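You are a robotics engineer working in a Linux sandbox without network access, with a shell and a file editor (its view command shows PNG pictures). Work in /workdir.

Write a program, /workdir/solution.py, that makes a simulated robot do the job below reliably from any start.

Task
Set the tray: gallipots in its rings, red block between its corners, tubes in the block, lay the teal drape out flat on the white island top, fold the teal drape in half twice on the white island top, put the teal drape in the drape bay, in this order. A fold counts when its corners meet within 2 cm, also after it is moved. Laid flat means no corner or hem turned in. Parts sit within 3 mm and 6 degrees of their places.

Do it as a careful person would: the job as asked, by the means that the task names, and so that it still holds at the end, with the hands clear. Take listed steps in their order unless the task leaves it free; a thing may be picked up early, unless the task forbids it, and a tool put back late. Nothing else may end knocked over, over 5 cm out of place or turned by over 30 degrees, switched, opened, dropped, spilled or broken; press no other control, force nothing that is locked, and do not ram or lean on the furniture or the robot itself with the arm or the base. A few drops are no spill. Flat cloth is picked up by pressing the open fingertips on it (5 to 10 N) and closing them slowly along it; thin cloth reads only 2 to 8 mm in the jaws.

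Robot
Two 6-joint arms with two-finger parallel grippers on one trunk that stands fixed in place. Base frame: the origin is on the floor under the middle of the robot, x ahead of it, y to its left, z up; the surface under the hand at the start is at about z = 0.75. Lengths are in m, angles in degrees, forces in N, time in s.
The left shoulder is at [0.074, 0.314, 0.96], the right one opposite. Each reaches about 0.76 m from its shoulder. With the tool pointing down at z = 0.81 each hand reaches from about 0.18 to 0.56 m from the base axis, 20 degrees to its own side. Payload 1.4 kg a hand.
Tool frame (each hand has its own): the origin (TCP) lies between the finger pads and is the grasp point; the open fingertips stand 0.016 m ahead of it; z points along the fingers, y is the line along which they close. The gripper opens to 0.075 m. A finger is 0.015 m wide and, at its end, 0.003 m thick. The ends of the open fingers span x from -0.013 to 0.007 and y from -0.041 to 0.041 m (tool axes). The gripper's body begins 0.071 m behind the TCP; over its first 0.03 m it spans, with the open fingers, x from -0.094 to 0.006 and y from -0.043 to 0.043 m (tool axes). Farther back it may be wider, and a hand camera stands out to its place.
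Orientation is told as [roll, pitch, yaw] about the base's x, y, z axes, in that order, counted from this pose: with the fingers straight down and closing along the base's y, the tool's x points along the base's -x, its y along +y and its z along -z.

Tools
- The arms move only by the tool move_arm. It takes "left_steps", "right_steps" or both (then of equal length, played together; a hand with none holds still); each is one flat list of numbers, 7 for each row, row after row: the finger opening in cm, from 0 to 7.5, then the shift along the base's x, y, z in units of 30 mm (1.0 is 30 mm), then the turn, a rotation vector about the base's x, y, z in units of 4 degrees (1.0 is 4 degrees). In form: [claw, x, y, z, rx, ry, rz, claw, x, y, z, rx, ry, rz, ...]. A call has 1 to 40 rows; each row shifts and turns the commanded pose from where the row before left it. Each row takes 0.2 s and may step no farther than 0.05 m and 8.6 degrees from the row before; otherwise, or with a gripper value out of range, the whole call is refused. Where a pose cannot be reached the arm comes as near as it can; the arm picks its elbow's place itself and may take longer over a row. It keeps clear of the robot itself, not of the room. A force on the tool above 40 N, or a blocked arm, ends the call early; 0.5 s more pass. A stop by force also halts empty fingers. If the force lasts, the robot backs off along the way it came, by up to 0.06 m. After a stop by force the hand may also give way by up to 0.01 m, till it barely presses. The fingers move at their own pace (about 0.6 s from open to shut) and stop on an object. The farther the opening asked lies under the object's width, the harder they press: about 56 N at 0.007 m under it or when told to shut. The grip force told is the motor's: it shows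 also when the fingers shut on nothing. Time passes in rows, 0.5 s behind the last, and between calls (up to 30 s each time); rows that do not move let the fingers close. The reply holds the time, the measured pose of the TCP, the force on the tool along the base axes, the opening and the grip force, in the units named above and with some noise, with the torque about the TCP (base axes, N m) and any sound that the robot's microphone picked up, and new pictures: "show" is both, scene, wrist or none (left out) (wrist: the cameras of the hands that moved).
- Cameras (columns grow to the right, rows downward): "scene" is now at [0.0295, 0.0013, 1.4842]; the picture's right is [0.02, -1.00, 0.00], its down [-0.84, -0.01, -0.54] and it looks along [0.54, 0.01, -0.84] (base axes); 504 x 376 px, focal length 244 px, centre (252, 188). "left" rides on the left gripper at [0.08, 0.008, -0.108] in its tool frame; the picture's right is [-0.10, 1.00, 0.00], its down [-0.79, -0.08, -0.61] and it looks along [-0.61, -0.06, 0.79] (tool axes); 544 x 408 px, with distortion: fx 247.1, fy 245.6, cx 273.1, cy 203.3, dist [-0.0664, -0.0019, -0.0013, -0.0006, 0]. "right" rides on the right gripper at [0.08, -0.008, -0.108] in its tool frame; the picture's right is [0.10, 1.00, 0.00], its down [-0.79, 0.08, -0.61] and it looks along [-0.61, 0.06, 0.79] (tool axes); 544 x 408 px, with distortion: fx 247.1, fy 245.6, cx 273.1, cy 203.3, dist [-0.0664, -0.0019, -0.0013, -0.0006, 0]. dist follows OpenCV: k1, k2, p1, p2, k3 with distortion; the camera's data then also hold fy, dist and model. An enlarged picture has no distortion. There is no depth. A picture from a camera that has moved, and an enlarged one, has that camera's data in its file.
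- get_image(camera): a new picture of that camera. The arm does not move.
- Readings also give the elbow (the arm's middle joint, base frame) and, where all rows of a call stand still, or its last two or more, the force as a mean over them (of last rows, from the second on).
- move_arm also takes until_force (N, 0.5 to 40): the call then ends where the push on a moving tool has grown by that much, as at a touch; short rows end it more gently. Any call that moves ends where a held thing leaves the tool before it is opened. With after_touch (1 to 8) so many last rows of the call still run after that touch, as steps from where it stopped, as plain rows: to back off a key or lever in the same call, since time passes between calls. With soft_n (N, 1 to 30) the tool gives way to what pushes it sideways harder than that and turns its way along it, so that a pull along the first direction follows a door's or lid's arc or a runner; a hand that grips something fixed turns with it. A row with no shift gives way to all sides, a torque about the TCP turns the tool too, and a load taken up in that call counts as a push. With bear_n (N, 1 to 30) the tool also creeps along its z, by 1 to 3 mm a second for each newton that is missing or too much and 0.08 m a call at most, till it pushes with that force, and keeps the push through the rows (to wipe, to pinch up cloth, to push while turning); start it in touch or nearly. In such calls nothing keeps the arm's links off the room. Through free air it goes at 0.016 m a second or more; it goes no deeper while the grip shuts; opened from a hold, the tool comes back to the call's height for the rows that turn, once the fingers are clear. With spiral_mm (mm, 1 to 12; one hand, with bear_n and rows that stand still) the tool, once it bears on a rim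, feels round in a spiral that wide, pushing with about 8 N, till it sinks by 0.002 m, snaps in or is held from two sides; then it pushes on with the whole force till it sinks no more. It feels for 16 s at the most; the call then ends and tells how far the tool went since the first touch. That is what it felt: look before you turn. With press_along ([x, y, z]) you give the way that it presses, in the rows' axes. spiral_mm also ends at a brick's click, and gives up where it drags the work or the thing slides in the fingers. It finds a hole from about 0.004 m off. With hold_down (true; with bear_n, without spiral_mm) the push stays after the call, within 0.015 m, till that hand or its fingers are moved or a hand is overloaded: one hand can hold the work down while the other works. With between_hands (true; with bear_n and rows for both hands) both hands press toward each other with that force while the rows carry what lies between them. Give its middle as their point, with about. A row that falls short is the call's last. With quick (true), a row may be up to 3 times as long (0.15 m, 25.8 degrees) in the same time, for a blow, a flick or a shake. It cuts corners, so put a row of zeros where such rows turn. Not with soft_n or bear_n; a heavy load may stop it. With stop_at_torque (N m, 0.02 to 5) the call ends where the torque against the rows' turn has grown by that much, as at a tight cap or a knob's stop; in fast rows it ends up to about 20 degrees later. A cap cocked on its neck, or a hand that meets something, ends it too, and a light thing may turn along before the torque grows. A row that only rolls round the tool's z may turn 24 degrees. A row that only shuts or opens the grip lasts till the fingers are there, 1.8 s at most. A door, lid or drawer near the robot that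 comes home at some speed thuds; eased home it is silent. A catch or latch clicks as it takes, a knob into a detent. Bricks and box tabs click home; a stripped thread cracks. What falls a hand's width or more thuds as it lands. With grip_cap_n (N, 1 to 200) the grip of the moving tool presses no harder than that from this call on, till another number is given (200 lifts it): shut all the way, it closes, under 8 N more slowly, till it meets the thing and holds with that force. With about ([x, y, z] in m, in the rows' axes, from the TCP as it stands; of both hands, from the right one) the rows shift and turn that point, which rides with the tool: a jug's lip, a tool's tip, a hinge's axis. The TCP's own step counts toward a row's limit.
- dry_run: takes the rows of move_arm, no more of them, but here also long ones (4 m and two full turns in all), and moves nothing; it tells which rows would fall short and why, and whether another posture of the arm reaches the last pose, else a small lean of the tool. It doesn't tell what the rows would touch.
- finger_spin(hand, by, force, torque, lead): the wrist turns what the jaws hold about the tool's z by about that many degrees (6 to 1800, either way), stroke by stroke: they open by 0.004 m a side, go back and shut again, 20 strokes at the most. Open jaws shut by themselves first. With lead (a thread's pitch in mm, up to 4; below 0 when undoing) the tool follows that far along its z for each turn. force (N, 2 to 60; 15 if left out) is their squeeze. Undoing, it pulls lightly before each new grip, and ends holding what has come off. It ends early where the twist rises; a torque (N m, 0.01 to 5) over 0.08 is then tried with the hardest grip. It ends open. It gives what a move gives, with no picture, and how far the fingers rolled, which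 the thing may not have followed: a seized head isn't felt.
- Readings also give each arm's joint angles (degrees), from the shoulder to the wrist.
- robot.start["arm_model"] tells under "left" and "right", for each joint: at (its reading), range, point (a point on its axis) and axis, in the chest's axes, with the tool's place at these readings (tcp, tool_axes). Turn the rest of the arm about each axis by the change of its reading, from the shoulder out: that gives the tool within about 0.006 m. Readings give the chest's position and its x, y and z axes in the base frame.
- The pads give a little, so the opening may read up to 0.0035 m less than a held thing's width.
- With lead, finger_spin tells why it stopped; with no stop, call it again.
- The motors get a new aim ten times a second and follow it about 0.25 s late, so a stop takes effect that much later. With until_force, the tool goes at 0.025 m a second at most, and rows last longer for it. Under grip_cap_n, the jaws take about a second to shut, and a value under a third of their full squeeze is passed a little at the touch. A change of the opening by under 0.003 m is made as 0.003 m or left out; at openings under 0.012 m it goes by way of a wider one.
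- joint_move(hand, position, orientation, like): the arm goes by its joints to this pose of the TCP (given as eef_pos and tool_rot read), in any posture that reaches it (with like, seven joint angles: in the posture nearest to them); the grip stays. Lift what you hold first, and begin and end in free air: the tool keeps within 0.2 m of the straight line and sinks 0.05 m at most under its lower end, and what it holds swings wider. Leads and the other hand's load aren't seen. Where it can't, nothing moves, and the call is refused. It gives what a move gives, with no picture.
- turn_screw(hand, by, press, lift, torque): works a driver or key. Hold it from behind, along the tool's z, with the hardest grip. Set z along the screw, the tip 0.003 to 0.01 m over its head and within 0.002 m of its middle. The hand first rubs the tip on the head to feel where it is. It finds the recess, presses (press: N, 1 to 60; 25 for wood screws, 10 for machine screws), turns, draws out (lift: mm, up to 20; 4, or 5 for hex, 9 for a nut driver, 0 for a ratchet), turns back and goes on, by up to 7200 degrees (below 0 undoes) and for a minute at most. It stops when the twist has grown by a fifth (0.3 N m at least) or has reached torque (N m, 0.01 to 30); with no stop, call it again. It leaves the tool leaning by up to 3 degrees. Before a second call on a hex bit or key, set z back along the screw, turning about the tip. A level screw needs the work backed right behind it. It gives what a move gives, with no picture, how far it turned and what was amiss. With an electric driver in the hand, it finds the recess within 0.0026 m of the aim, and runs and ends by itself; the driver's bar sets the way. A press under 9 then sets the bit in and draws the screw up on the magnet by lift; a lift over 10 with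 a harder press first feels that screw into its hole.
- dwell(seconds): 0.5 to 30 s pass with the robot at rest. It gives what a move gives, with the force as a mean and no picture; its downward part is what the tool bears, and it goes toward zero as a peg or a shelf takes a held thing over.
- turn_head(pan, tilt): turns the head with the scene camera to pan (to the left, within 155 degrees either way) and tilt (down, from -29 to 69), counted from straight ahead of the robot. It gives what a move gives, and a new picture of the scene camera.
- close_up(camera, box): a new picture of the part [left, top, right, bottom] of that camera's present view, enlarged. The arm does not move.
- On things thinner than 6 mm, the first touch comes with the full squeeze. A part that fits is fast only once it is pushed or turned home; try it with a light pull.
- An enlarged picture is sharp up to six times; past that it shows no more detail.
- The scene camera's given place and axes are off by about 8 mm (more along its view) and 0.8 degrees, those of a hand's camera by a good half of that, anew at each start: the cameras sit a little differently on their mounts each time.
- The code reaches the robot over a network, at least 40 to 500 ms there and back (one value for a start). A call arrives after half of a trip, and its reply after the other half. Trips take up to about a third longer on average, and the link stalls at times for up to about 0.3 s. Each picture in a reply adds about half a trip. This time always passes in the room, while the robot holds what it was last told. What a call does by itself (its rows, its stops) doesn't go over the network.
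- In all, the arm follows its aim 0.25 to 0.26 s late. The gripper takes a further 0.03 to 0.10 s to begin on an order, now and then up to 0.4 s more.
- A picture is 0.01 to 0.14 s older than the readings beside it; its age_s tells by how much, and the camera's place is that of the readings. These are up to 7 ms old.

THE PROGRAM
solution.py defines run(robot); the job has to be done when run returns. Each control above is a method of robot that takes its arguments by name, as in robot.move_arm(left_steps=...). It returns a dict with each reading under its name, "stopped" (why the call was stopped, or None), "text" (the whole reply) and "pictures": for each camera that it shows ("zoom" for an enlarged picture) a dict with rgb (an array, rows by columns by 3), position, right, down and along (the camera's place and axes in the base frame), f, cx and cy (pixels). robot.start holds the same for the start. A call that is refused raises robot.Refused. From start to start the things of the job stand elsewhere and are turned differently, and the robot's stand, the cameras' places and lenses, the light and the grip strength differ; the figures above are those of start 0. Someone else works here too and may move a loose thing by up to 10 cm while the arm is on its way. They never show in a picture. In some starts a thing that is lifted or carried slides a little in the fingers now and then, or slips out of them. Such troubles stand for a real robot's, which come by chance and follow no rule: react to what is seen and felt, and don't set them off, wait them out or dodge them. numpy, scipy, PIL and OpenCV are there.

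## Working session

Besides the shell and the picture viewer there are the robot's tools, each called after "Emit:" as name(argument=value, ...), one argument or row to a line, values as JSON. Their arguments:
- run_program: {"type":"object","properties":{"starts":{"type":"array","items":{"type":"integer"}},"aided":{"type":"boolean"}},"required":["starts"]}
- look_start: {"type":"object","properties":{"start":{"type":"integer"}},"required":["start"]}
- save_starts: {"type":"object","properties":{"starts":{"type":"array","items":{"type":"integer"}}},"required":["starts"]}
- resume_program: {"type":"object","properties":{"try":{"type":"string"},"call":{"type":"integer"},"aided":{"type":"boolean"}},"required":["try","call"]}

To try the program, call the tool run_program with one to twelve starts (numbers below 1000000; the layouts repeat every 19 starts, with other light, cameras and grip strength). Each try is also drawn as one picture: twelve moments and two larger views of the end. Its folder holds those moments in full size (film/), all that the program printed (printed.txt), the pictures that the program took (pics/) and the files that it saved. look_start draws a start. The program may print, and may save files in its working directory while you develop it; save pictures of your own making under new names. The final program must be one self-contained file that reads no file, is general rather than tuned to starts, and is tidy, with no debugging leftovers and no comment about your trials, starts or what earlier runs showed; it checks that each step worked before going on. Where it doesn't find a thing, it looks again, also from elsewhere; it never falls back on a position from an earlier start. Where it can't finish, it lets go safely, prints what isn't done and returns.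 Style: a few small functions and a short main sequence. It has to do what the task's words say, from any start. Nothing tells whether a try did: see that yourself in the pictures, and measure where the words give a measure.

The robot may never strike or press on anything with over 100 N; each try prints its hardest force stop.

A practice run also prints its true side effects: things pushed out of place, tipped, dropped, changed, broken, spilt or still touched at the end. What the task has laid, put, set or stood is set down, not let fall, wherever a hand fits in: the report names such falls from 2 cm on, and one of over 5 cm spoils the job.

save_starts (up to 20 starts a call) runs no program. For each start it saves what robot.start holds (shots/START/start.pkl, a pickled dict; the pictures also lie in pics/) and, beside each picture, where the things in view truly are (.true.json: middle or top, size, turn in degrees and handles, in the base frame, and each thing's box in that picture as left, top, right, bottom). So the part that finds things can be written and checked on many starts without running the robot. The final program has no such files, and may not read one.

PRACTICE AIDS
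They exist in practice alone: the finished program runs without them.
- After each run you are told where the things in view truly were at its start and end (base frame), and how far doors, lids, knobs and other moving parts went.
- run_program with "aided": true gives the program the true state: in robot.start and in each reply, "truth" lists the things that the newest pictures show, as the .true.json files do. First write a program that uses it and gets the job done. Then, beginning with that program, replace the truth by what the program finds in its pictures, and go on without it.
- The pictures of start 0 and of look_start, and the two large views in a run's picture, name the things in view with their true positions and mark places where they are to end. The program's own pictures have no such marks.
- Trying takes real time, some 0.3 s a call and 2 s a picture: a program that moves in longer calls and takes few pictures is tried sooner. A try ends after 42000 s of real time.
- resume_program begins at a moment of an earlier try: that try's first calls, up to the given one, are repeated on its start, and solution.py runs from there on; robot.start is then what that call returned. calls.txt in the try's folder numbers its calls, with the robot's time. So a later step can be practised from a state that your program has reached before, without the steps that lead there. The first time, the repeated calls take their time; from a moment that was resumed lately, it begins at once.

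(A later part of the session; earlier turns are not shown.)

```bash
cd /workdir && ls dev tmp && wc -l dev/p*.py && cat dev/p5_drape.py
```

```text
dev:
c0.py
c1.py
c2.py
c3.py
c4.py
c5.py
c6.py
c7.py
d0.py
dbg.py
e1.py
e10.py
e11.py
e12.py
e13.py
e14.py
e15.py
e16.py
e17.py
e18.py
e19.py
e2.py
e20.py
e21.py
e22.py
e23.py
e24.py
e25.py
e26.py
e27.py
e28.py
e3.py
e4.py
e5.py
e6.py
e7.py
e8.py
e9.py
lib0.py
p1_base.py
p2_calib.py
p3_parts.py
p4_drape_sight.py
p5_drape.py
y0.py
y1.py
z0.py
z1.py

tmp:
a.png
a1.py
a2.py
a3.py
a4.py
a5.py
a6.py
a7.py
b.png
c1.py
cal1.py
caps.py
dev.py
fake.py
fr.py
g.sh
geo.py
geo2.py
geo3.py
geo4.py
geo5.py
h.sh
id1.py
id2.py
jm.py
k1.py
kin.py
m.png
m2.png
marks.py
mont.py
p1.py
p3_old.py
p5_036.py
p5_old.py
pnp.pkl
pnpall.py
sight.pkl
sight_033_start14.pkl
sight_033_start17.pkl
sight_033_start5.pkl
sight_033_start9.pkl
st.py
state.py
t1.py
t2.py
t2b.py
t3.py
t4.py
t5.py
t6.py
t7.py
times.py
tips.py
tr.py
util.py
vm.py
wz.py
z.sh
  450 dev/p1_base.py
  250 dev/p2_calib.py
  398 dev/p3_parts.py
   93 dev/p4_drape_sight.py
  408 dev/p5_drape.py
 1599 total


# ---------------------------------------------------------------- holding the drape by a hem

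FINGER_END = 0.016
BESIDE = 0.008                 # a hem is taken with one finger on it and one so far beside it
LEANS, ROLLS = np.arange(-35, 51, 5), np.arange(-42, 91, 6)


class Hold:
    """A hand's place on a hem, so far along it from a corner; `inward` points across the hem into the cloth."""

    def __init__(self, arm, corner, along, reach, inward, side, lean=0, roll=0):
        self.arm, self.corner, self.along, self.reach, self.inward = arm, corner, along, reach, inward
        self.side, self.lean, self.roll = side, lean, roll
        self.aside = 0      # from the middle of the fingertips to the guided one, along the tool's y

    @property
    def tip(self):
        return placed(self.arm.pose, [0, self.aside, FINGER_END])

    def pose(self, tip, lean, roll):
        """The tool's pose, leaning along the hem and rolled inwards about it, with the fingertips there."""
        upright = hand_pose(tip, heading(self.inward) + 90 * self.side, lean)
        axes = turn(np.cross(self.inward, UP) * np.radians(roll)) @ upright[:3, :3]
        return frame(tip - axes @ [0, self.aside, FINGER_END], axes)

    def sight(self, view, doubt):
        """Finds the corner, and the hand's place on the hem, in a picture; tells whether both show."""
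        points = teal_outline(view)
        corner = sight_corner(points, self.corner, self.along, self.inward, doubt) if self.reach else self.corner
        hem = None if corner is None else sight_hem(points, corner + self.along * self.reach, self.inward)
        if hem is not None:
            self.corner, self.hem = corner, level(hem, TOP)
        return hem is not None

    def ease(self, tips, roll, other, rolls=ROLLS, force=0):
        """The lean and roll nearest to the wanted ones that reach these places at ease beside the other arm."""
        best = (np.inf, None)
        for cost, *tilt in sorted((1.5 * abs(a - self.lean) + abs(b - roll), a, b) for a in LEANS for b in rolls):
            if cost >= best[0]:
                break
            for tip in tips:
                cost += self.arm.strain(self.pose(tip, *tilt), other, force) / len(tips) if cost < best[0] else 0
            best = min(best, (cost, tilt), key=lambda option: option[0])
        if best[1] is None:
            raise Failed(f"the drape is out of the {self.arm.side} arm's reach")
        return best[1]


def look_at_hem(rig, hold, tilt):
    """Brings the hand over its place on the hem, and returns a picture that shows the corner."""
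    arm = hold.arm
    for back, doubt in ((0.07, 0.04), (0.15, 0.12), (0.07, 0.04), (0.11, 0.12), (0.07, 0.04)):
        tip = level(hold.corner + hold.along * hold.reach + hold.inward * 0.01, TOP)
        away = unit(UP * 0.4 - hold.pose(tip, *hold.ease([tip], tilt, NO_BALLS))[:3, 2])
        over = tip + away * back
        rig.travel({arm: hold.pose(over, *hold.ease([tip + UP * 0.01, over], tilt, rig.hull_beside(arm)))})
        view = rig.look(arm)
        if hold.sight(view, doubt) and doubt < 0.05:
            return view
    raise Slipped("the drape's hem was not where it had been seen")


def scoop(rig, hold, tilt, bite, force):
    """Presses one fingertip on the cloth and sweeps the hem up against it with the other."""
    arm = hold.arm
    for bite in bite + np.array([0, 0.003, 0.006, 0.009]):
        arm.opening = opening = bite + BESIDE
        view = look_at_hem(rig, hold, tilt)
        for _ in range(4):
            tip = hold.hem + hold.inward * (bite - opening / 2)
            lean, _ = hold.ease([tip, tip + hold.inward * opening / 2], tilt, rig.hull_beside(arm), [tilt], force)
            lower = rig.press(arm, hold.pose(tip, lean, tilt), force)
            view.refresh()
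            hold.sight(view, 0.04)
            off = (hold.tip - hold.hem) @ hold.inward + opening / 2 - bite
            log('NOTE press', arm.side, round(lower, 4), 'lean', lean, 'off', round(off, 4), 'J3', round(np.degrees(arm.angles[2])))
            if abs(lower) < 0.004 and abs(off) < 0.004:
                break
        inner = level(hold.tip + hold.inward * opening / 2, TOP)
        widths = np.r_[np.arange(opening - 0.005, 0.0115, -0.005), 0]
        poses = [hold.pose(inner - hold.inward * max(width, 0.003) / 2, lean, tilt) for width in widths]
        if rig.play({arm: arm.aims(poses, -force * UP)}, {arm: widths}):
            rig.grip([arm], 0)
        rig.move({arm: [shifted(poses[-1], UP * 0.012)]}, speed=0.05, learn=False)
        hold.taken = (inner - hold.hem) @ hold.inward
        log('NOTE scoop', arm.side, arm.width, 'taken', round(hold.taken, 4), 'reach', round((inner - hold.corner) @ hold.along, 4))
        if arm.width > 0.0008:
            hold.reach, hold.start, hold.lean = (inner - hold.corner) @ hold.along, inner, lean
            return
        rig.grip([arm], opening)
        rig.move({arm: [shifted(poses[0], UP * 0.05)]})
    raise Failed("the drape's hem could not be picked up")


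def carry(rig, ways, rolls=None, speed=0.12, spare=0):
    """Takes the fingertips of each hold through its points, all in step."""
    last, paths = {hold: hold.tip for hold in ways}, {hold.arm: [] for hold in ways}
    hulls = {arm: arm.hull(arm.angles + arm.offsets) for arm in rig.arms}
    for index, ends in enumerate(zip(*ways.values())):
        count = int(max(np.linalg.norm(end - last[hold]) for hold, end in zip(ways, ends)) / (0.6 * speed)) + 1
        for tips in np.linspace(list(last.values()), ends, count + 1)[1:]:
            for hold, tip in zip(ways, tips):
                arm, other = hold.arm, hulls[rig.other(hold.arm)]
                pose = hold.pose(tip, *hold.ease([tip + spare], hold.roll if rolls is None else rolls[index], other))
                paths[arm].append(pose)
                hulls[arm] = arm.hull(arm.solve(pose)[0] + arm.offsets)
        last = dict(zip(ways, ends))
    rig.move(paths, speed=speed)
    if any(hold.arm.opening == 0 and hold.arm.width < 0.0008 for hold in ways):
        raise Slipped("the drape slipped out of the fingers")


def set_down(rig, holds, way, widths, surface):
    """Sets the hem down, and opens the fingers towards the side where it is to fall."""
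    aims = {}
    for hold in holds:
        pose = shifted(hold.arm.pose, UP * (surface + 0.003 - hold.tip[2]))
        for _ in range(2):
            lower = rig.press(hold.arm, pose, 4)
            log('NOTE touch', hold.arm.side, round(lower, 4), (hold.arm.pose - pose)[:2, 3], 'roll', np.degrees(np.arcsin(pose[:3, 2] @ way)).round(), 'lean', np.degrees(np.arcsin(pose[:3, 2] @ np.cross(way, UP))).round())
            if abs(lower) < 0.006:
                break
        hold.foot, closing = level(hold.tip, surface), pose[:3, 1] * np.sign(pose[:3, 1] @ way)
        opened = [shifted(hold.arm.pose, closing * width / 2 + UP * (0.004 + max(0, -closing[2]) * width))
                  for width in widths]
        aims[hold.arm] = hold.arm.aims(opened, np.zeros(3))
    probe(rig, 'down')
    rig.play(aims, {hold.arm: widths for hold in holds})


def let_go(rig, holds, surface=TOP):
    """Leaves a hem lying the way that it was picked up."""
    set_down(rig, holds, -holds[0].inward, [0.012, 0.026, 0.04], surface)
    carry(rig, {hold: hold.tip + np.outer([0.035, 0.09], UP) for hold in holds})
    rest(rig, [hold.arm for hold in holds])


def tip_over(rig, holds):
    """Leaves a hem that has been carried over: the rear fingers tip it forward."""
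    way = holds[0].inward
    set_down(rig, holds, way, [0.008, 0.02, 0.032], CLOTH)
    for hold in holds:
        hold.aside, hold.roll = -np.sign(hold.arm.pose[:3, 1] @ way) * hold.arm.opening / 2, 6
    arc = np.outer([0, 0.014, 0.028, 0.04], way) + np.outer([0.016, 0.016, 0.009, 0.005], UP)
    carry(rig, {hold: hold.foot + arc for hold in holds}, speed=0.05)
    carry(rig, {hold: [hold.foot + (way + UP) * 0.04, hold.foot + UP * 0.1] for hold in holds})
    rest(rig, rig.arms)


def rest(rig, arms):
    for arm in arms[::-1]:
        rig.travel({arm: rest_pose(arm)})


# ---------------------------------------------------------------- sliding the drape under the fingertips

def easiest(arm, poses, other=NO_BALLS, force=0):
    """The first of some lists of poses that the arm takes at ease, else the least awkward one."""
    best = (np.inf, None)
    for option in poses:
        strain = max(arm.strain(pose, other, force) for pose in option)
        if strain == 0:
            return option
        best = min(best, (strain, option), key=lambda found: found[0])
    if best[1] is None:
        raise Failed(f"a place is out of the {arm.side} arm's reach")
    return best[1]


def fingertip_poses(arm, tips, other, least_lean=0):
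    """Poses, all turned alike, that take the fingertips through these points on the cloth."""
    hands = (hand_pose([0, 0, 0], arm.bearing(tips[len(tips) // 2]) + yaw, lean)
             for lean in range(least_lean, 51, 5) for yaw in (0, -22, 22, -45, 45, 90, -90))
    return easiest(arm, ([shifted(hand, level(tip, CLOTH) - hand[:3, 2] * FINGER_END) for tip in tips]
                         for hand in hands), other, 5)


def touch_cloth(rig, arm, pose, force, opening=0.012):
    arm.opening = opening
    rig.travel({arm: backed(pose, 0.045)})
    for _ in range(3):
        if abs(rig.press(arm, pose, force)) < 0.004:
            break


def lift_fingers(rig, arms):
    rig.move({arm: [shifted(arm.pose, UP * 0.012), backed(arm.pose, 0.08)] for arm in arms}, speed=0.08, learn=False)


def slide_cloth(rig, arm, point, shift, force=5):
    """Presses the fingertips on the cloth and slides it along."""
    touch_cloth(rig, arm, fingertip_poses(arm, [point, point + shift], rig.hull_beside(arm))[0], force)
    start, way = arm.pose, unit(shift)
    done, push = 0.0, force * (0.5 * way - UP)
    for _ in range(3):
        lead = np.linalg.norm(shift) - done if done else 0
        steps = np.linspace(done, np.linalg.norm(shift) + lead, 2 + int(np.linalg.norm(shift) / 0.006))[1:]
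        rig.play({arm: arm.aims([shifted(start, way * step) for step in steps], push)})
        done = (arm.point - start[:3, 3]) @ way
        log('NOTE slide', start[:3, 3], shift, arm.point - start[:3, 3])
        if done > np.linalg.norm(shift) - 0.002:
            break
    lift_fingers(rig, [arm])


# ---------------------------------------------------------------- spreading, folding and stowing the drape

def within_reach(rig):
    """The ends of the drape's near hem, after they have been pushed clear of the robot."""
    for _ in range(3):
        left, right = near_hem(survey_drape(rig))
        across = unit(left - right)
        ends = [(rig.left, left, -across), (rig.right, right, across)]
        close = [(arm, end, along) for arm, end, along in ends if end[0] < 0.258]
        for arm, end, along in close:
            slide_cloth(rig, arm, end + np.cross(across, UP) * 0.05 + along * 0.05, toward(0) * (0.28 - end[0]))
            rest(rig, [arm])
        if not close:
            return left, right
    raise Failed("the drape's hem lies too near the robot")


def spread(rig, tray):
    """Lifts the drape by its near hem till it hangs free, swings it out and lays it down towards the robot."""
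    left, right = within_reach(rig)
    across = unit(left - right)
    inward = np.cross(across, UP)
    holds = [Hold(rig.left, left, -across, 0.03, inward, -1), Hold(rig.right, right, across, 0.03, inward, -1)]
    for hold in holds:
        scoop(rig, hold, 1, 0.029, 10)
    high = DRAPE[0] - holds[0].taken + 0.035
    carry(rig, {hold: [hold.start + inward * 0.1 + UP * 0.17, hold.start + inward * 0.12 + UP * high] for hold in holds},
          [20, 60])
    rim = placed(tray, TRAY_RIM).min(0)
    corner = level([max(0.262, rim[0] - 0.017), rim[1] - 0.037], TOP)
    span, run = np.linalg.norm(holds[0].start - holds[1].start), 0.625 - corner[0]
    for hold in holds:
        hold.inward, hold.lean = toward(0), 0
    ends = {hold: corner + [hold.taken, -holds[0].reach - aside, 0] for hold, aside in zip(holds, (0, span))}
    carry(rig, {hold: [end + [run - 0.135, 0, high]] for hold, end in ends.items()}, [75])
    rig.call("dwell", seconds=1.5)
    path = np.array([[run, 0, high], [run - 0.02, 0, run - 0.02], [0.2, 0, 0.225], [0.03, 0, 0.065]])
    carry(rig, {hold: end + path for hold, end in ends.items()}, [75, 70, 45, 10], speed=0.23)
    carry(rig, {hold: [end + UP * 0.02] for hold, end in ends.items()}, speed=0.08)
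    let_go(rig, holds)


def smooth(rig):
    """Draws the far corners forward where a ridge keeps a side short."""
    corners = four_corners(survey_drape(rig))
    for near, far, other in (corners[[0, 3, 2]], corners[[1, 2, 3]]):
        way, short = unit(far - near), DRAPE[0] - np.linalg.norm(far - near)
        if short > 0.014:
            slide_cloth(rig, rig.right, far - way * 0.06 + unit(other - far) * 0.045, way * (short - 0.006))
    rest(rig, [rig.right])


def near_corners(rig):
    """The drape's near corners, the way from left to right, and the way to its far end."""
    left, right, far_right, far_left = four_corners(survey_drape(rig))
    way = unit(far_left + far_right - left - right)
    return left, right, np.cross(way, UP), way


def landing_places(holds, free, shares):
    """Where the fingertips go for the held corners to meet the free ones, without stretching the hem."""
    ends = [level(free[hold] + hold.along * hold.reach - hold.inward * (hold.taken + 0.003), TOP) for hold in holds]
    excess = max(0, apart(*ends) - apart(holds[0].start, holds[1].start) + 0.004)
    log('NOTE closer', round(excess, 4))
    return {hold: end + hold.along * excess * share for hold, end, share in zip(holds, ends, shares)}


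def fold(rig, holds, length, far, shares):
    """Lifts a held hem till the opposite one is drawn in to `far`, and lays its corners on that one's."""
    way, near = holds[0].inward, np.mean([hold.corner[0] for hold in holds])
    ahead, half, high = 0.225 - near, length / 2 - 0.03, length + 0.28 - far
    rise = np.outer([0, ahead, ahead, ahead + 0.02], way) + np.outer([0.06, half, high, half], UP)
    carry(rig, {hold: hold.start + hold.along * 0.002 + rise for hold in holds})
    free, seen = {hold: hold.corner + way * (far + 0.02 - near) for hold in holds}, set()
    for hold in holds:
        hold.roll = -12
    for stages in ([], [(0.5, 0.68), (0.27, 0.44)], [(0.1, 0.24)]):
        if stages:
            carry(rig, {hold: end + half * np.array(stages) @ [-way, UP]
                        for hold, end in landing_places(holds, free, shares).items()}, speed=0.1)
        for hold in holds[::-1]:
            corner = sight_corner(teal_outline(rig.look(hold.arm)), free[hold], hold.along, -way, 0.06)
            note_free(hold, corner, free)
            if corner is not None:
                for other in set(holds) - seen - {hold}:
                    free[other] = free[other] + corner - free[hold]
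                free[hold] = corner
                seen.add(hold)
    ends = landing_places(holds, free, shares)
    carry(rig, {hold: [end + UP * 0.02] for hold, end in ends.items()}, speed=0.08)
    rig.settle({hold.arm: shifted(hold.arm.pose, end + UP * 0.018 - hold.tip) for hold, end in ends.items()}, 0.0015, 2)
    tip_over(rig, holds)


def fold_once(rig, tray):
    left, right, across, way = near_corners(rig)
    holds = [Hold(rig.left, left, across, 0.015, way, -1, lean=15), Hold(rig.right, right, -across, 0.015, way, -1)]
    for hold in holds[::-1]:
        scoop(rig, hold, 1, 0.028, 10)
    holds[0].lean = max(holds[0].lean, 15)
    fold(rig, holds, DRAPE[0], tray[0, 3] + 0.125, (0.55, 0.35))


def took_both_layers(rig, hold):
    """Lifts the corner a little, and tells whether bare table shows where it lay."""
    carry(rig, {hold: [hold.start + UP * 0.05 + hold.inward * 0.025]}, [12], speed=0.06)
    view = rig.look(hold.arm)
    spots = hold.corner + grid_of([0.006, 0.012, 0.018], [0.006, 0.012, 0.018], 0) @ [hold.inward, hold.along, UP]
    log('NOTE layers', view.sample(teal_mask(view).astype(np.float32), spots).mean(), view.n); corners()
    return view.sample(teal_mask(view).astype(np.float32), spots).mean() < 0.4


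def fold_again(rig, tray):
    for bite in (0.034, 0.042, 0.05, 0.042, 0.05):
        left, right, across, way = near_corners(rig)
        corner = Hold(rig.right, right, -across, 0.022, way, 1)
        scoop(rig, corner, 5.5, bite, 20)
        if took_both_layers(rig, corner):
            break
        carry(rig, {corner: [corner.start + UP * 0.02]}, speed=0.06)
        let_go(rig, [corner], CLOTH)
    else:
        raise Failed("the drape's lower layer could not be picked up")
    corner.lean = 25
    carry(rig, {corner: [corner.start + UP * 0.015]}, speed=0.06)
    crease = Hold(rig.left, left, across, 0.012, way, -1, lean=20)
    scoop(rig, crease, 5.5, 0.03, 14)
    corner.lean, crease.lean = 5, 25
    fold(rig, [crease, corner], DRAPE[1], max(0.425, tray[0, 3] + 0.1), (1, 0))


def iron(rig):
    """Pins the packet at its crease and strokes the top layer out over the corners."""
    left, right, corner, _ = four_corners(survey_drape(rig))
    way, across = unit(corner - right), unit(left - right)
    pin = right + way * 0.025 + across * 0.055
    touch_cloth(rig, rig.left, fingertip_poses(rig.left, [pin], NO_BALLS, 35)[0], 10)
    slide_cloth(rig, rig.right, corner - way * 0.045 + across * 0.022, way * 0.05, 2)
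    lift_fingers(rig, [rig.left])
    rest(rig, rig.arms)


def right_rim(tray):
    return placed(tray, TRAY_RIM)[:, 1].min()


def turn_strip(rig, tray):
    """Slides the folded drape round under both hands, so that its crease faces the tray."""
    corners, rim = four_corners(survey_drape(rig)), right_rim(tray)
    knots = np.array([[*corners.mean(0)[:2], heading([1, -1, -1, 1] @ corners) - 90],
                      [0.422, rim - 0.232, -30], [0.45, rim - 0.21, -60], [0.462, rim - 0.165, -93]])
    path = np.vstack([knots[0], *(np.linspace(a, b, 4)[1:] for a, b in zip(knots, knots[1:]))])
    poses, other = {}, NO_BALLS
    for arm, spot, lean in zip(rig.arms, ([-0.078, 0.03, 0], [0.06, -0.125, 0]), (30, 10)):
        tips = [placed(upright(level(place, CLOTH), place[2]), spot) for place in path]
        first, *poses[arm] = fingertip_poses(arm, tips, other, lean)
        other = arm.hull(arm.solve(poses[arm][-1])[0] + arm.offsets)
        touch_cloth(rig, arm, first, 4, 0)
    rig.move(poses, speed=0.08, push=-4 * UP)
    lift_fingers(rig, rig.arms)
    rest(rig, rig.arms)


def turn_packet(rig, tray):
    """Slides the packet round under the open fingers till its last crease lies beside the bay."""
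    arm, rim, left_to_turn = rig.right, right_rim(tray), -90
    x = min(placed(tray, BAY)[0], 0.06 + np.sqrt(0.57 ** 2 - (0.365 - rim) ** 2))
    for _ in range(8):
        corners = four_corners(survey_drape(rig))
        middle, yaw = corners.mean(0), heading([-1, -1, 1, 1] @ corners + np.cross([1, -1, -1, 1] @ corners, UP))
        left_to_turn += wrapped(-yaw - left_to_turn, 90)
        spin = np.clip(left_to_turn, -55, 55)
        goal = np.array([x, rim - (0.128 if spin == left_to_turn else 0.165), CLOTH])
        log('NOTE twist', middle, round(left_to_turn, 1), goal)
        if abs(left_to_turn) < 8 and apart(middle, goal) < 0.015:
            return
        path = [level(middle + (goal - middle) * part, CLOTH + 0.003 + FINGER_END) for part in (0, 0.3, 1)]
        poses = easiest(arm, ([hand_pose(point, yaw + spin * part) for point, part in zip(path, (-0.5, 0, 0.5))]
                              for yaw in (0, 20, -20, 40)), rig.hull_beside(arm), 10)
        touch_cloth(rig, arm, poses[0], 10, OPEN)
        rig.move({arm: poses[1:]}, speed=0.06, push=-10 * UP)
        lift_fingers(rig, [arm])
        rest(rig, [arm])
        left_to_turn -= 0.7 * spin
    raise Failed("the folded drape could not be brought beside its bay")


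def stow(rig, tray):
    """Takes the packet by its crease and draws it over the rim into the bay."""
    near, _, _, far = corners = four_corners(survey_drape(rig))
    along, width = unit(far - near), side_lengths(corners)[[0, 2]].mean()
    hold = Hold(rig.left, (near + far) / 2, np.zeros(3), 0, np.cross(along, UP), 1, lean=20)
    scoop(rig, hold, 6, 0.035, 12)
    probe(rig, 'held')
    end = placed(tray, BAY + [0, width / 2 - hold.taken + 0.012, 0])
    hold.inward = -tray[:3, 1]
    carry(rig, {hold: [hold.start + UP * 0.06, level([end[0], hold.start[1] + 0.04], TOP + 0.1)]}, [12, 30], speed=0.08)
    probe(rig, 'up')
    carry(rig, {hold: end + np.outer([0.1, 0.03, 0], hold.inward) + np.outer([0.09, 0.05, 0.02], UP)},
          [30, 18, 6], speed=0.08)
    let_go(rig, [hold], FLOOR + 0.002)
```

```bash
cd /workdir && cat dev/d0.py dev/e28.py b.sh r.sh dev/dbg.py && cat tmp/t6.py
```

```text
STEP=[0]
def begin(robot):
    if robot.start['time']>1:
        rig,st=restore(robot); STEP[0]=st.get('step',0); return rig,st['tray']
    rig=Rig(robot); tray=get_bearings(rig)
    log('tray',tray[:3,3],heading(tray[:3,0]),TRUTH['transfer tray'][0]['centre'],rig.head_errors)
    dump(rig,'cal',tray=tray); return rig,tray
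def set_tubes(rig,tray):
    for a in rig.arms: a.obstacles=np.array([[*placed(tray,CORNERS+[0,s,z]),0.016] for s in(-0.015,0.015) for z in (0.072,0.05)])
PROBE=[True]
def probe(rig,name):
    if PROBE[0]: log('NOTE probe',name); snap(rig)
def report(rig,name,tray):
    pts=survey_drape(rig); c=corners(); log('NOTE',name,'sides',side_lengths(four_corners(pts)),'AB DC AD BC AC BD',[int(1000*np.linalg.norm(c[i]-c[j])) for i,j in((0,1),(3,2),(0,3),(1,2),(0,2),(1,3))])
    dump(rig,name,tray=tray)
def set_tubes(rig,tray):
    rim=np.vstack([np.linspace(a,b,16) for a,b in zip(TRAY_RIM,np.roll(TRAY_RIM,1,0))])
    for a in rig.arms: a.obstacles=np.vstack([np.c_[placed(tray,rim)-UP*0.008,np.full(64,0.014)],[[*placed(tray,CORNERS+[0,s,z]),0.016] for s in(-0.015,0.015) for z in (0.072,0.05)]])
def holds_of(rig,st):
    hs=[]
    for a,d in zip(rig.arms,st['holds']):
        h=Hold.__new__(Hold); h.__dict__.update(d); h.arm=a; hs.append(h)
    return hs
LAYOUTS={0: [0.434, -0.245], 1: [0.413, -0.225], 2: [0.353, -0.274], 3: [0.429, -0.178], 4: [0.443, -0.259], 5: [0.461, -0.187], 6: [0.432, -0.176], 7: [0.428, -0.198], 8: [0.418, -0.247], 9: [0.462, -0.344], 10: [0.485, -0.261], 11: [0.469, -0.171], 12: [0.436, -0.18], 13: [0.36, -0.146], 14: [0.379, -0.332], 15: [0.414, -0.339], 16: [0.407, -0.274], 17: [0.376, -0.252], 18: [0.411, -0.253]}
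def layout(robot):
    c=np.array([t for t in robot.start['truth'] if t['name']=='teal drape'][0]['centre'][:2])
    return min(LAYOUTS,key=lambda k:np.linalg.norm(c-LAYOUTS[k]))
def inspect(rig,arm,p,yaws=(90,)):
    box=p+np.array([[.045,.045,0],[-.045,-.045,0],[.045,-.045,0],[-.045,.045,0]])
    for yaw in yaws:
        pose,=easiest(arm,([viewing_pose(p,yaw+dy,lean,0.2)] for lean in range(5,56,5) for dy in (0,-20,-40,-60)),rig.hull_beside(arm))
        rig.travel({arm:pose}); rig.zoom(box,arm)
def true_nudges(rig):
    R=rig.right
    for rnd in range(3):
        rig.travel({R:rest_pose(R)}); c=corners(rig); moved=False
        for top,bot in ((0,1),(3,2)):
            p=level(c[bot],CLOTH)
            rig.zoom(p+np.array([[.06,.06,0],[-.06,-.06,0]]))
        for top,bot in ((0,1),(3,2)):
            p=level(c[bot],CLOTH); e=level(c[bot]-c[top],0)
            if rnd==0: inspect(rig,R,p)
            if np.linalg.norm(e)>0.006 and rnd<2:
                a=unit(level(c[2]+c[1]-2*c[bot],0)); b=np.cross(UP,a); b*=np.sign(b[1])
                slide_cloth(rig,R,level(c[top],CLOTH)+0.02*(a+b),e); moved=True
        if not moved: break
    rig.travel({R:rest_pose(R)})
NAMES={GALLIPOT:'steel gallipot',BLOCK:'red tube block',TUBE:'flushing tube'}
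def check(part,tray,pose):
    if not TRUTH: return
    O=level(np.array(TRUTH['transfer tray'][0]['centre'])+[-0.1277,-0.0012,0],FLOOR); c=placed(np.linalg.inv(tray)@pose,UP*part.size[2]/2)
    if part is TUBE: O=np.array(TRUTH['red tube block'][0]['centre'])-UP*0.014-CORNERS
    t=min(TRUTH[NAMES[part]],key=lambda t:np.linalg.norm(t['centre']-O-c))
    log('NOTE    true-est',((t['centre']-O-c)*1000).round(1),'tilt',t['tilt'])
def guarded(f):
    def run(robot):
        try: f(robot)
        except Exception as e:
            import traceback; log('NOTE FAILED',repr(e),[(fr.name,fr.lineno) for fr in traceback.extract_tb(e.__traceback__)])
    return run

def pairs(rig,name,ps=((0,3),(1,2))):
    c=corners(rig); log('NOTE',name,[((c[a]-c[b])*1000).round().astype(int).tolist() for a,b in ps],'max',int(1000*max(np.linalg.norm(c[a]-c[b]) for a,b in (ps if len(ps)==2 else [(i,j) for i in range(4) for j in range(i)])))); return c
FOUR=((0,3),(1,3),(2,3))
def note_free(hold,corner,free):
    if not TRUTH: return
    c=np.array(TRUTH['teal drape'][0]['own_corners']); true=c[np.linalg.norm(c-free[hold],axis=1).argmin()]
    log('NOTE free',hold.arm.side,None if corner is None else (((corner-free[hold])[:2]*1000).round(),((corner-true)[:2]*1000).round()))
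def report(rig,name,tray,ps=((0,3),(1,2))):
    pts=survey_drape(rig); log('NOTE sides',(side_lengths(four_corners(pts))*1000).round()); pairs(None,name,ps); dump(rig,name,tray=tray,step=STEP[0]+1)
def cloth_chain(rig,tray,last=99):
    steps=[('flat',lambda:(spread(rig,tray),smooth(rig)),((0,1),(3,2))),('fold1',lambda:fold_once(rig,tray),((0,3),(1,2))),('turned',lambda:turn_strip(rig,tray),((0,3),(1,2))),
      ('fold2',lambda:fold_again(rig,tray),FOUR),('ironed',lambda:iron(rig),FOUR),('twisted',lambda:turn_packet(rig,tray),FOUR),('bay',lambda:stow(rig,tray),FOUR)]
    for k in range(STEP[0],min(last,len(steps))):
        STEP[0]=k; name,f,ps=steps[k]; f(); report(rig,name,tray,ps)
@guarded
def run(robot):
    rig,tray=begin(robot); set_tubes(rig,tray); cloth_chain(rig,tray)
#!/bin/bash
# development build: parts + debug hooks + experiment
cd /workdir; cat dev/p[0-9]_*.py dev/dbg.py "$@" > solution.py; python3 -m py_compile solution.py && date
#!/bin/bash
# resume build: r.sh RUN1,RUN2 DUMPNAME files...
cd /workdir; python3 - "$1" "$2" <<'PY'
import sys,base64,pickle
L=[]
for r in sys.argv[1].split(','):
    b=open(f'runs/{r}/{sys.argv[2]}.pkl','rb').read(); L.append(base64.b64encode(b)); print(r,'resume at call',pickle.loads(b)['n'])
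open('tmp/state.py','w').write(f'STATE={L!r}\n')
PY
shift; shift; ./b.sh tmp/state.py "$@"

# ---- development only
import builtins, pickle, time
np.set_printoptions(precision=4,suppress=True,linewidth=200)
_LOG=open("log.txt","w")
def log(*a): builtins.print(*a,file=_LOG,flush=True)
TRUTH={}
_call=Rig.call
_N=[0]
_T=[time.process_time()]
def call(self,tool,**kw):
    cpu=time.process_time()-_T[0]
    r=_call(self,tool,**kw); _N[0]+=1; _T[0]=time.process_time()
    if r.get('truth'):
        names={t['name'] for t in r['truth']}
        for n in names: TRUTH[n]=[t for t in r['truth'] if t['name']==n]
    s=f"#{_N[0]} {tool} t={r.get('time')}"+(f" cpu={cpu:.1f}" if cpu>1 else '')
    for a in self.arms:
        if a.side+'_steps' in kw:
            e=''
            if hasattr(a,'goal'): e='err '+str(((a.forward(a.angles)[0]-a.forward(a.goal)[0])[:3,3]*1000).round(1))+str(np.degrees(a.angles-a.goal).round(1))
            s+=f" | {a.side[0]} n={len(kw[a.side+'_steps'])//7} at {a.point} {e} F{a.force} w={a.width} g={r[a.side+'_grasp_force']}"
    s+=' '+str({k:v for k,v in kw.items() if not k.endswith('_steps')} or '')
    extra=[l for l in r['text'].split('\n') if not l.startswith(('time','left_','right_','chest','head','left joints','right joints')) and 'times; it has' not in l]
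    log(s,*extra)
    return r
Rig.call=call
_view=Rig.view
VIEWS=[]
def view(self,picture,arm=None):
    v=_view(self,picture,arm); v.n=_N[0]
    pickle.dump(dict(n=_N[0],picture={k:x for k,x in picture.items()},pose=v.pose,side=arm and arm.side,tool=arm.pose if arm else None,width=arm.width if arm else None,arms=[a.pose for a in self.arms],state=[{k:x for k,x in a.__dict__.items()} for a in self.arms],head=self.head_errors,cast=self.casts[arm.side if arm else 'scene'],truth=dict(TRUTH)),open(f'view_{_N[0]:03d}.pkl','wb'))
    return v
Rig.view=view
def dump(rig,name,**extra):
    pickle.dump(dict(arms=[{k:v for k,v in a.__dict__.items()} for a in rig.arms],head=rig.head_errors,casts=rig.casts,eyes=[(rig.eyes[a][0].pose,rig.eyes[a][0].lens,rig.eyes[a][0].dist,rig.eyes[a][0].size,rig.eyes[a][1]) for a in rig.arms],n=_N[0],**extra),open(name+'.pkl','wb'))
    log('DUMP',name,'at call',_N[0])
def drape_truth(rig):
    t=TRUTH.get('teal drape')
    if t: log('DRAPE',{k:v for k,v in t[0].items() if k not in('name','corners')}); return np.array(t[0]['own_corners'])

def restore(robot):
    import base64
    sts=[pickle.loads(base64.b64decode(x)) for x in STATE]
    st=min(sts,key=lambda st:sum(np.abs(np.radians(robot.start[d['side']+'_joint angles'])[JOINTS]-d['angles']).sum() for d in st['arms']))
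    rig=Rig.__new__(Rig); rig.robot=robot; rig.arms=[]
    for d in st['arms']:
        a=Arm.__new__(Arm); a.obstacles=np.zeros((0,4)); a.__dict__.update(d); rig.arms.append(a)
    rig.left,rig.right=rig.arms; rig.head_errors=st['head']; _N[0]=st['n']
    rig.casts=st.get('casts') or {c:np.ones(3) for c in('scene','left','right')}
    rig.eyes={}
    for a,e in zip(rig.arms,st.get('eyes',[None,None])):
        if e is None: rig.eyes[a]=(rig.look(a),a.pose); continue
        v=View.__new__(View); v.pose,v.lens,v.dist,v.size=e[:4]; rig.eyes[a]=(v,e[4])
    rig.look()
    return rig,st
def corners(rig=None):
    if rig: rig.look()
    t=TRUTH['teal drape'][0]; c=np.array(t['own_corners'])
    log('DRAPE',(c[:,:3]*1000).round().astype(int).tolist(),{k:v for k,v in t.items() if k not in('name','corners','own_corners','box','centre','size')})
    return c
def snap(rig,pts=None):
    c=corners(rig) if pts is None else pts
    m=np.array(TRUTH['teal drape'][0]['centre']); pts=np.vstack([c,m])
    return rig.zoom(np.vstack([pts+[0.06,0.06,0],pts-[0.06,0.06,0]]))

_clear=Rig.clearance
def clearance(self,aims):
    c=_clear(self,aims)
    if c<0.03: log('NOTE clearance',round(c,3))
    return c
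Rig.clearance=clearance
exec(open('/workdir/tmp/fake.py').read())
Fake.call=lambda s,*a,**k: None
Fake.zoom=lambda s,*a,**k: V()
def corners(rig=None): pass
def note_free(*a): pass
_sc=sight_corner
def sight_corner(p,g,a,i,d): return g if sys._getframe(1).f_code.co_name=='fold' else _sc(p,g,a,i,d)
def took_both_layers(rig,hold):
    carry(rig,{hold:[hold.start+UP*0.05+hold.inward*0.025]},[12],speed=0.06); return True
def attempt(name,f,*a):
    t=time.time()
    try: f(*a); print('  ',name,'ok %.1fs'%(time.time()-t),end=' ')
    except Failed as e:
        import traceback; print('  ',name,'FAILED',e,[fr.name for fr in traceback.extract_tb(e.__traceback__)][1:])
def log(*a):
    if a[0]=='NOTE press' and len(sys.argv)>1: print('     ',a[0][5:],a[1],*a[3:])
for run,xy in (('036_start14',(.428,.08)),('036_start5',(.478,.13)),('036_start17',(.428,.23)),('036_start5',(.478,.23))):
    print('\n',run,xy); y0=xy[1]-.13
    for name,f,c in (('fold1',fold_once,rect(max(.262,xy[0]-.202),y0-.037,.41,.353)),('turn',turn_strip,rect(xy[0]-.175,y0-.037,.205,.353)),('fold2',fold_again,rect(.28,y0-.06,.353,.205)),
        ('iron',lambda r,t:iron(r),rect(.27+(xy[0]-.428)/2,y0-.055,.177,.205)),('twist',turn_packet,rect(.27,y0-.055,.177,.205)),
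        ('stow',stow,rect(min(xy[0]+.058,0.06+np.sqrt(0.57**2-(0.365-y0)**2))-.103,y0-.04,.205,.177))):
        rig,tray=fake(run,xy); CL[0]=c; attempt(name,f,rig,tray)
```

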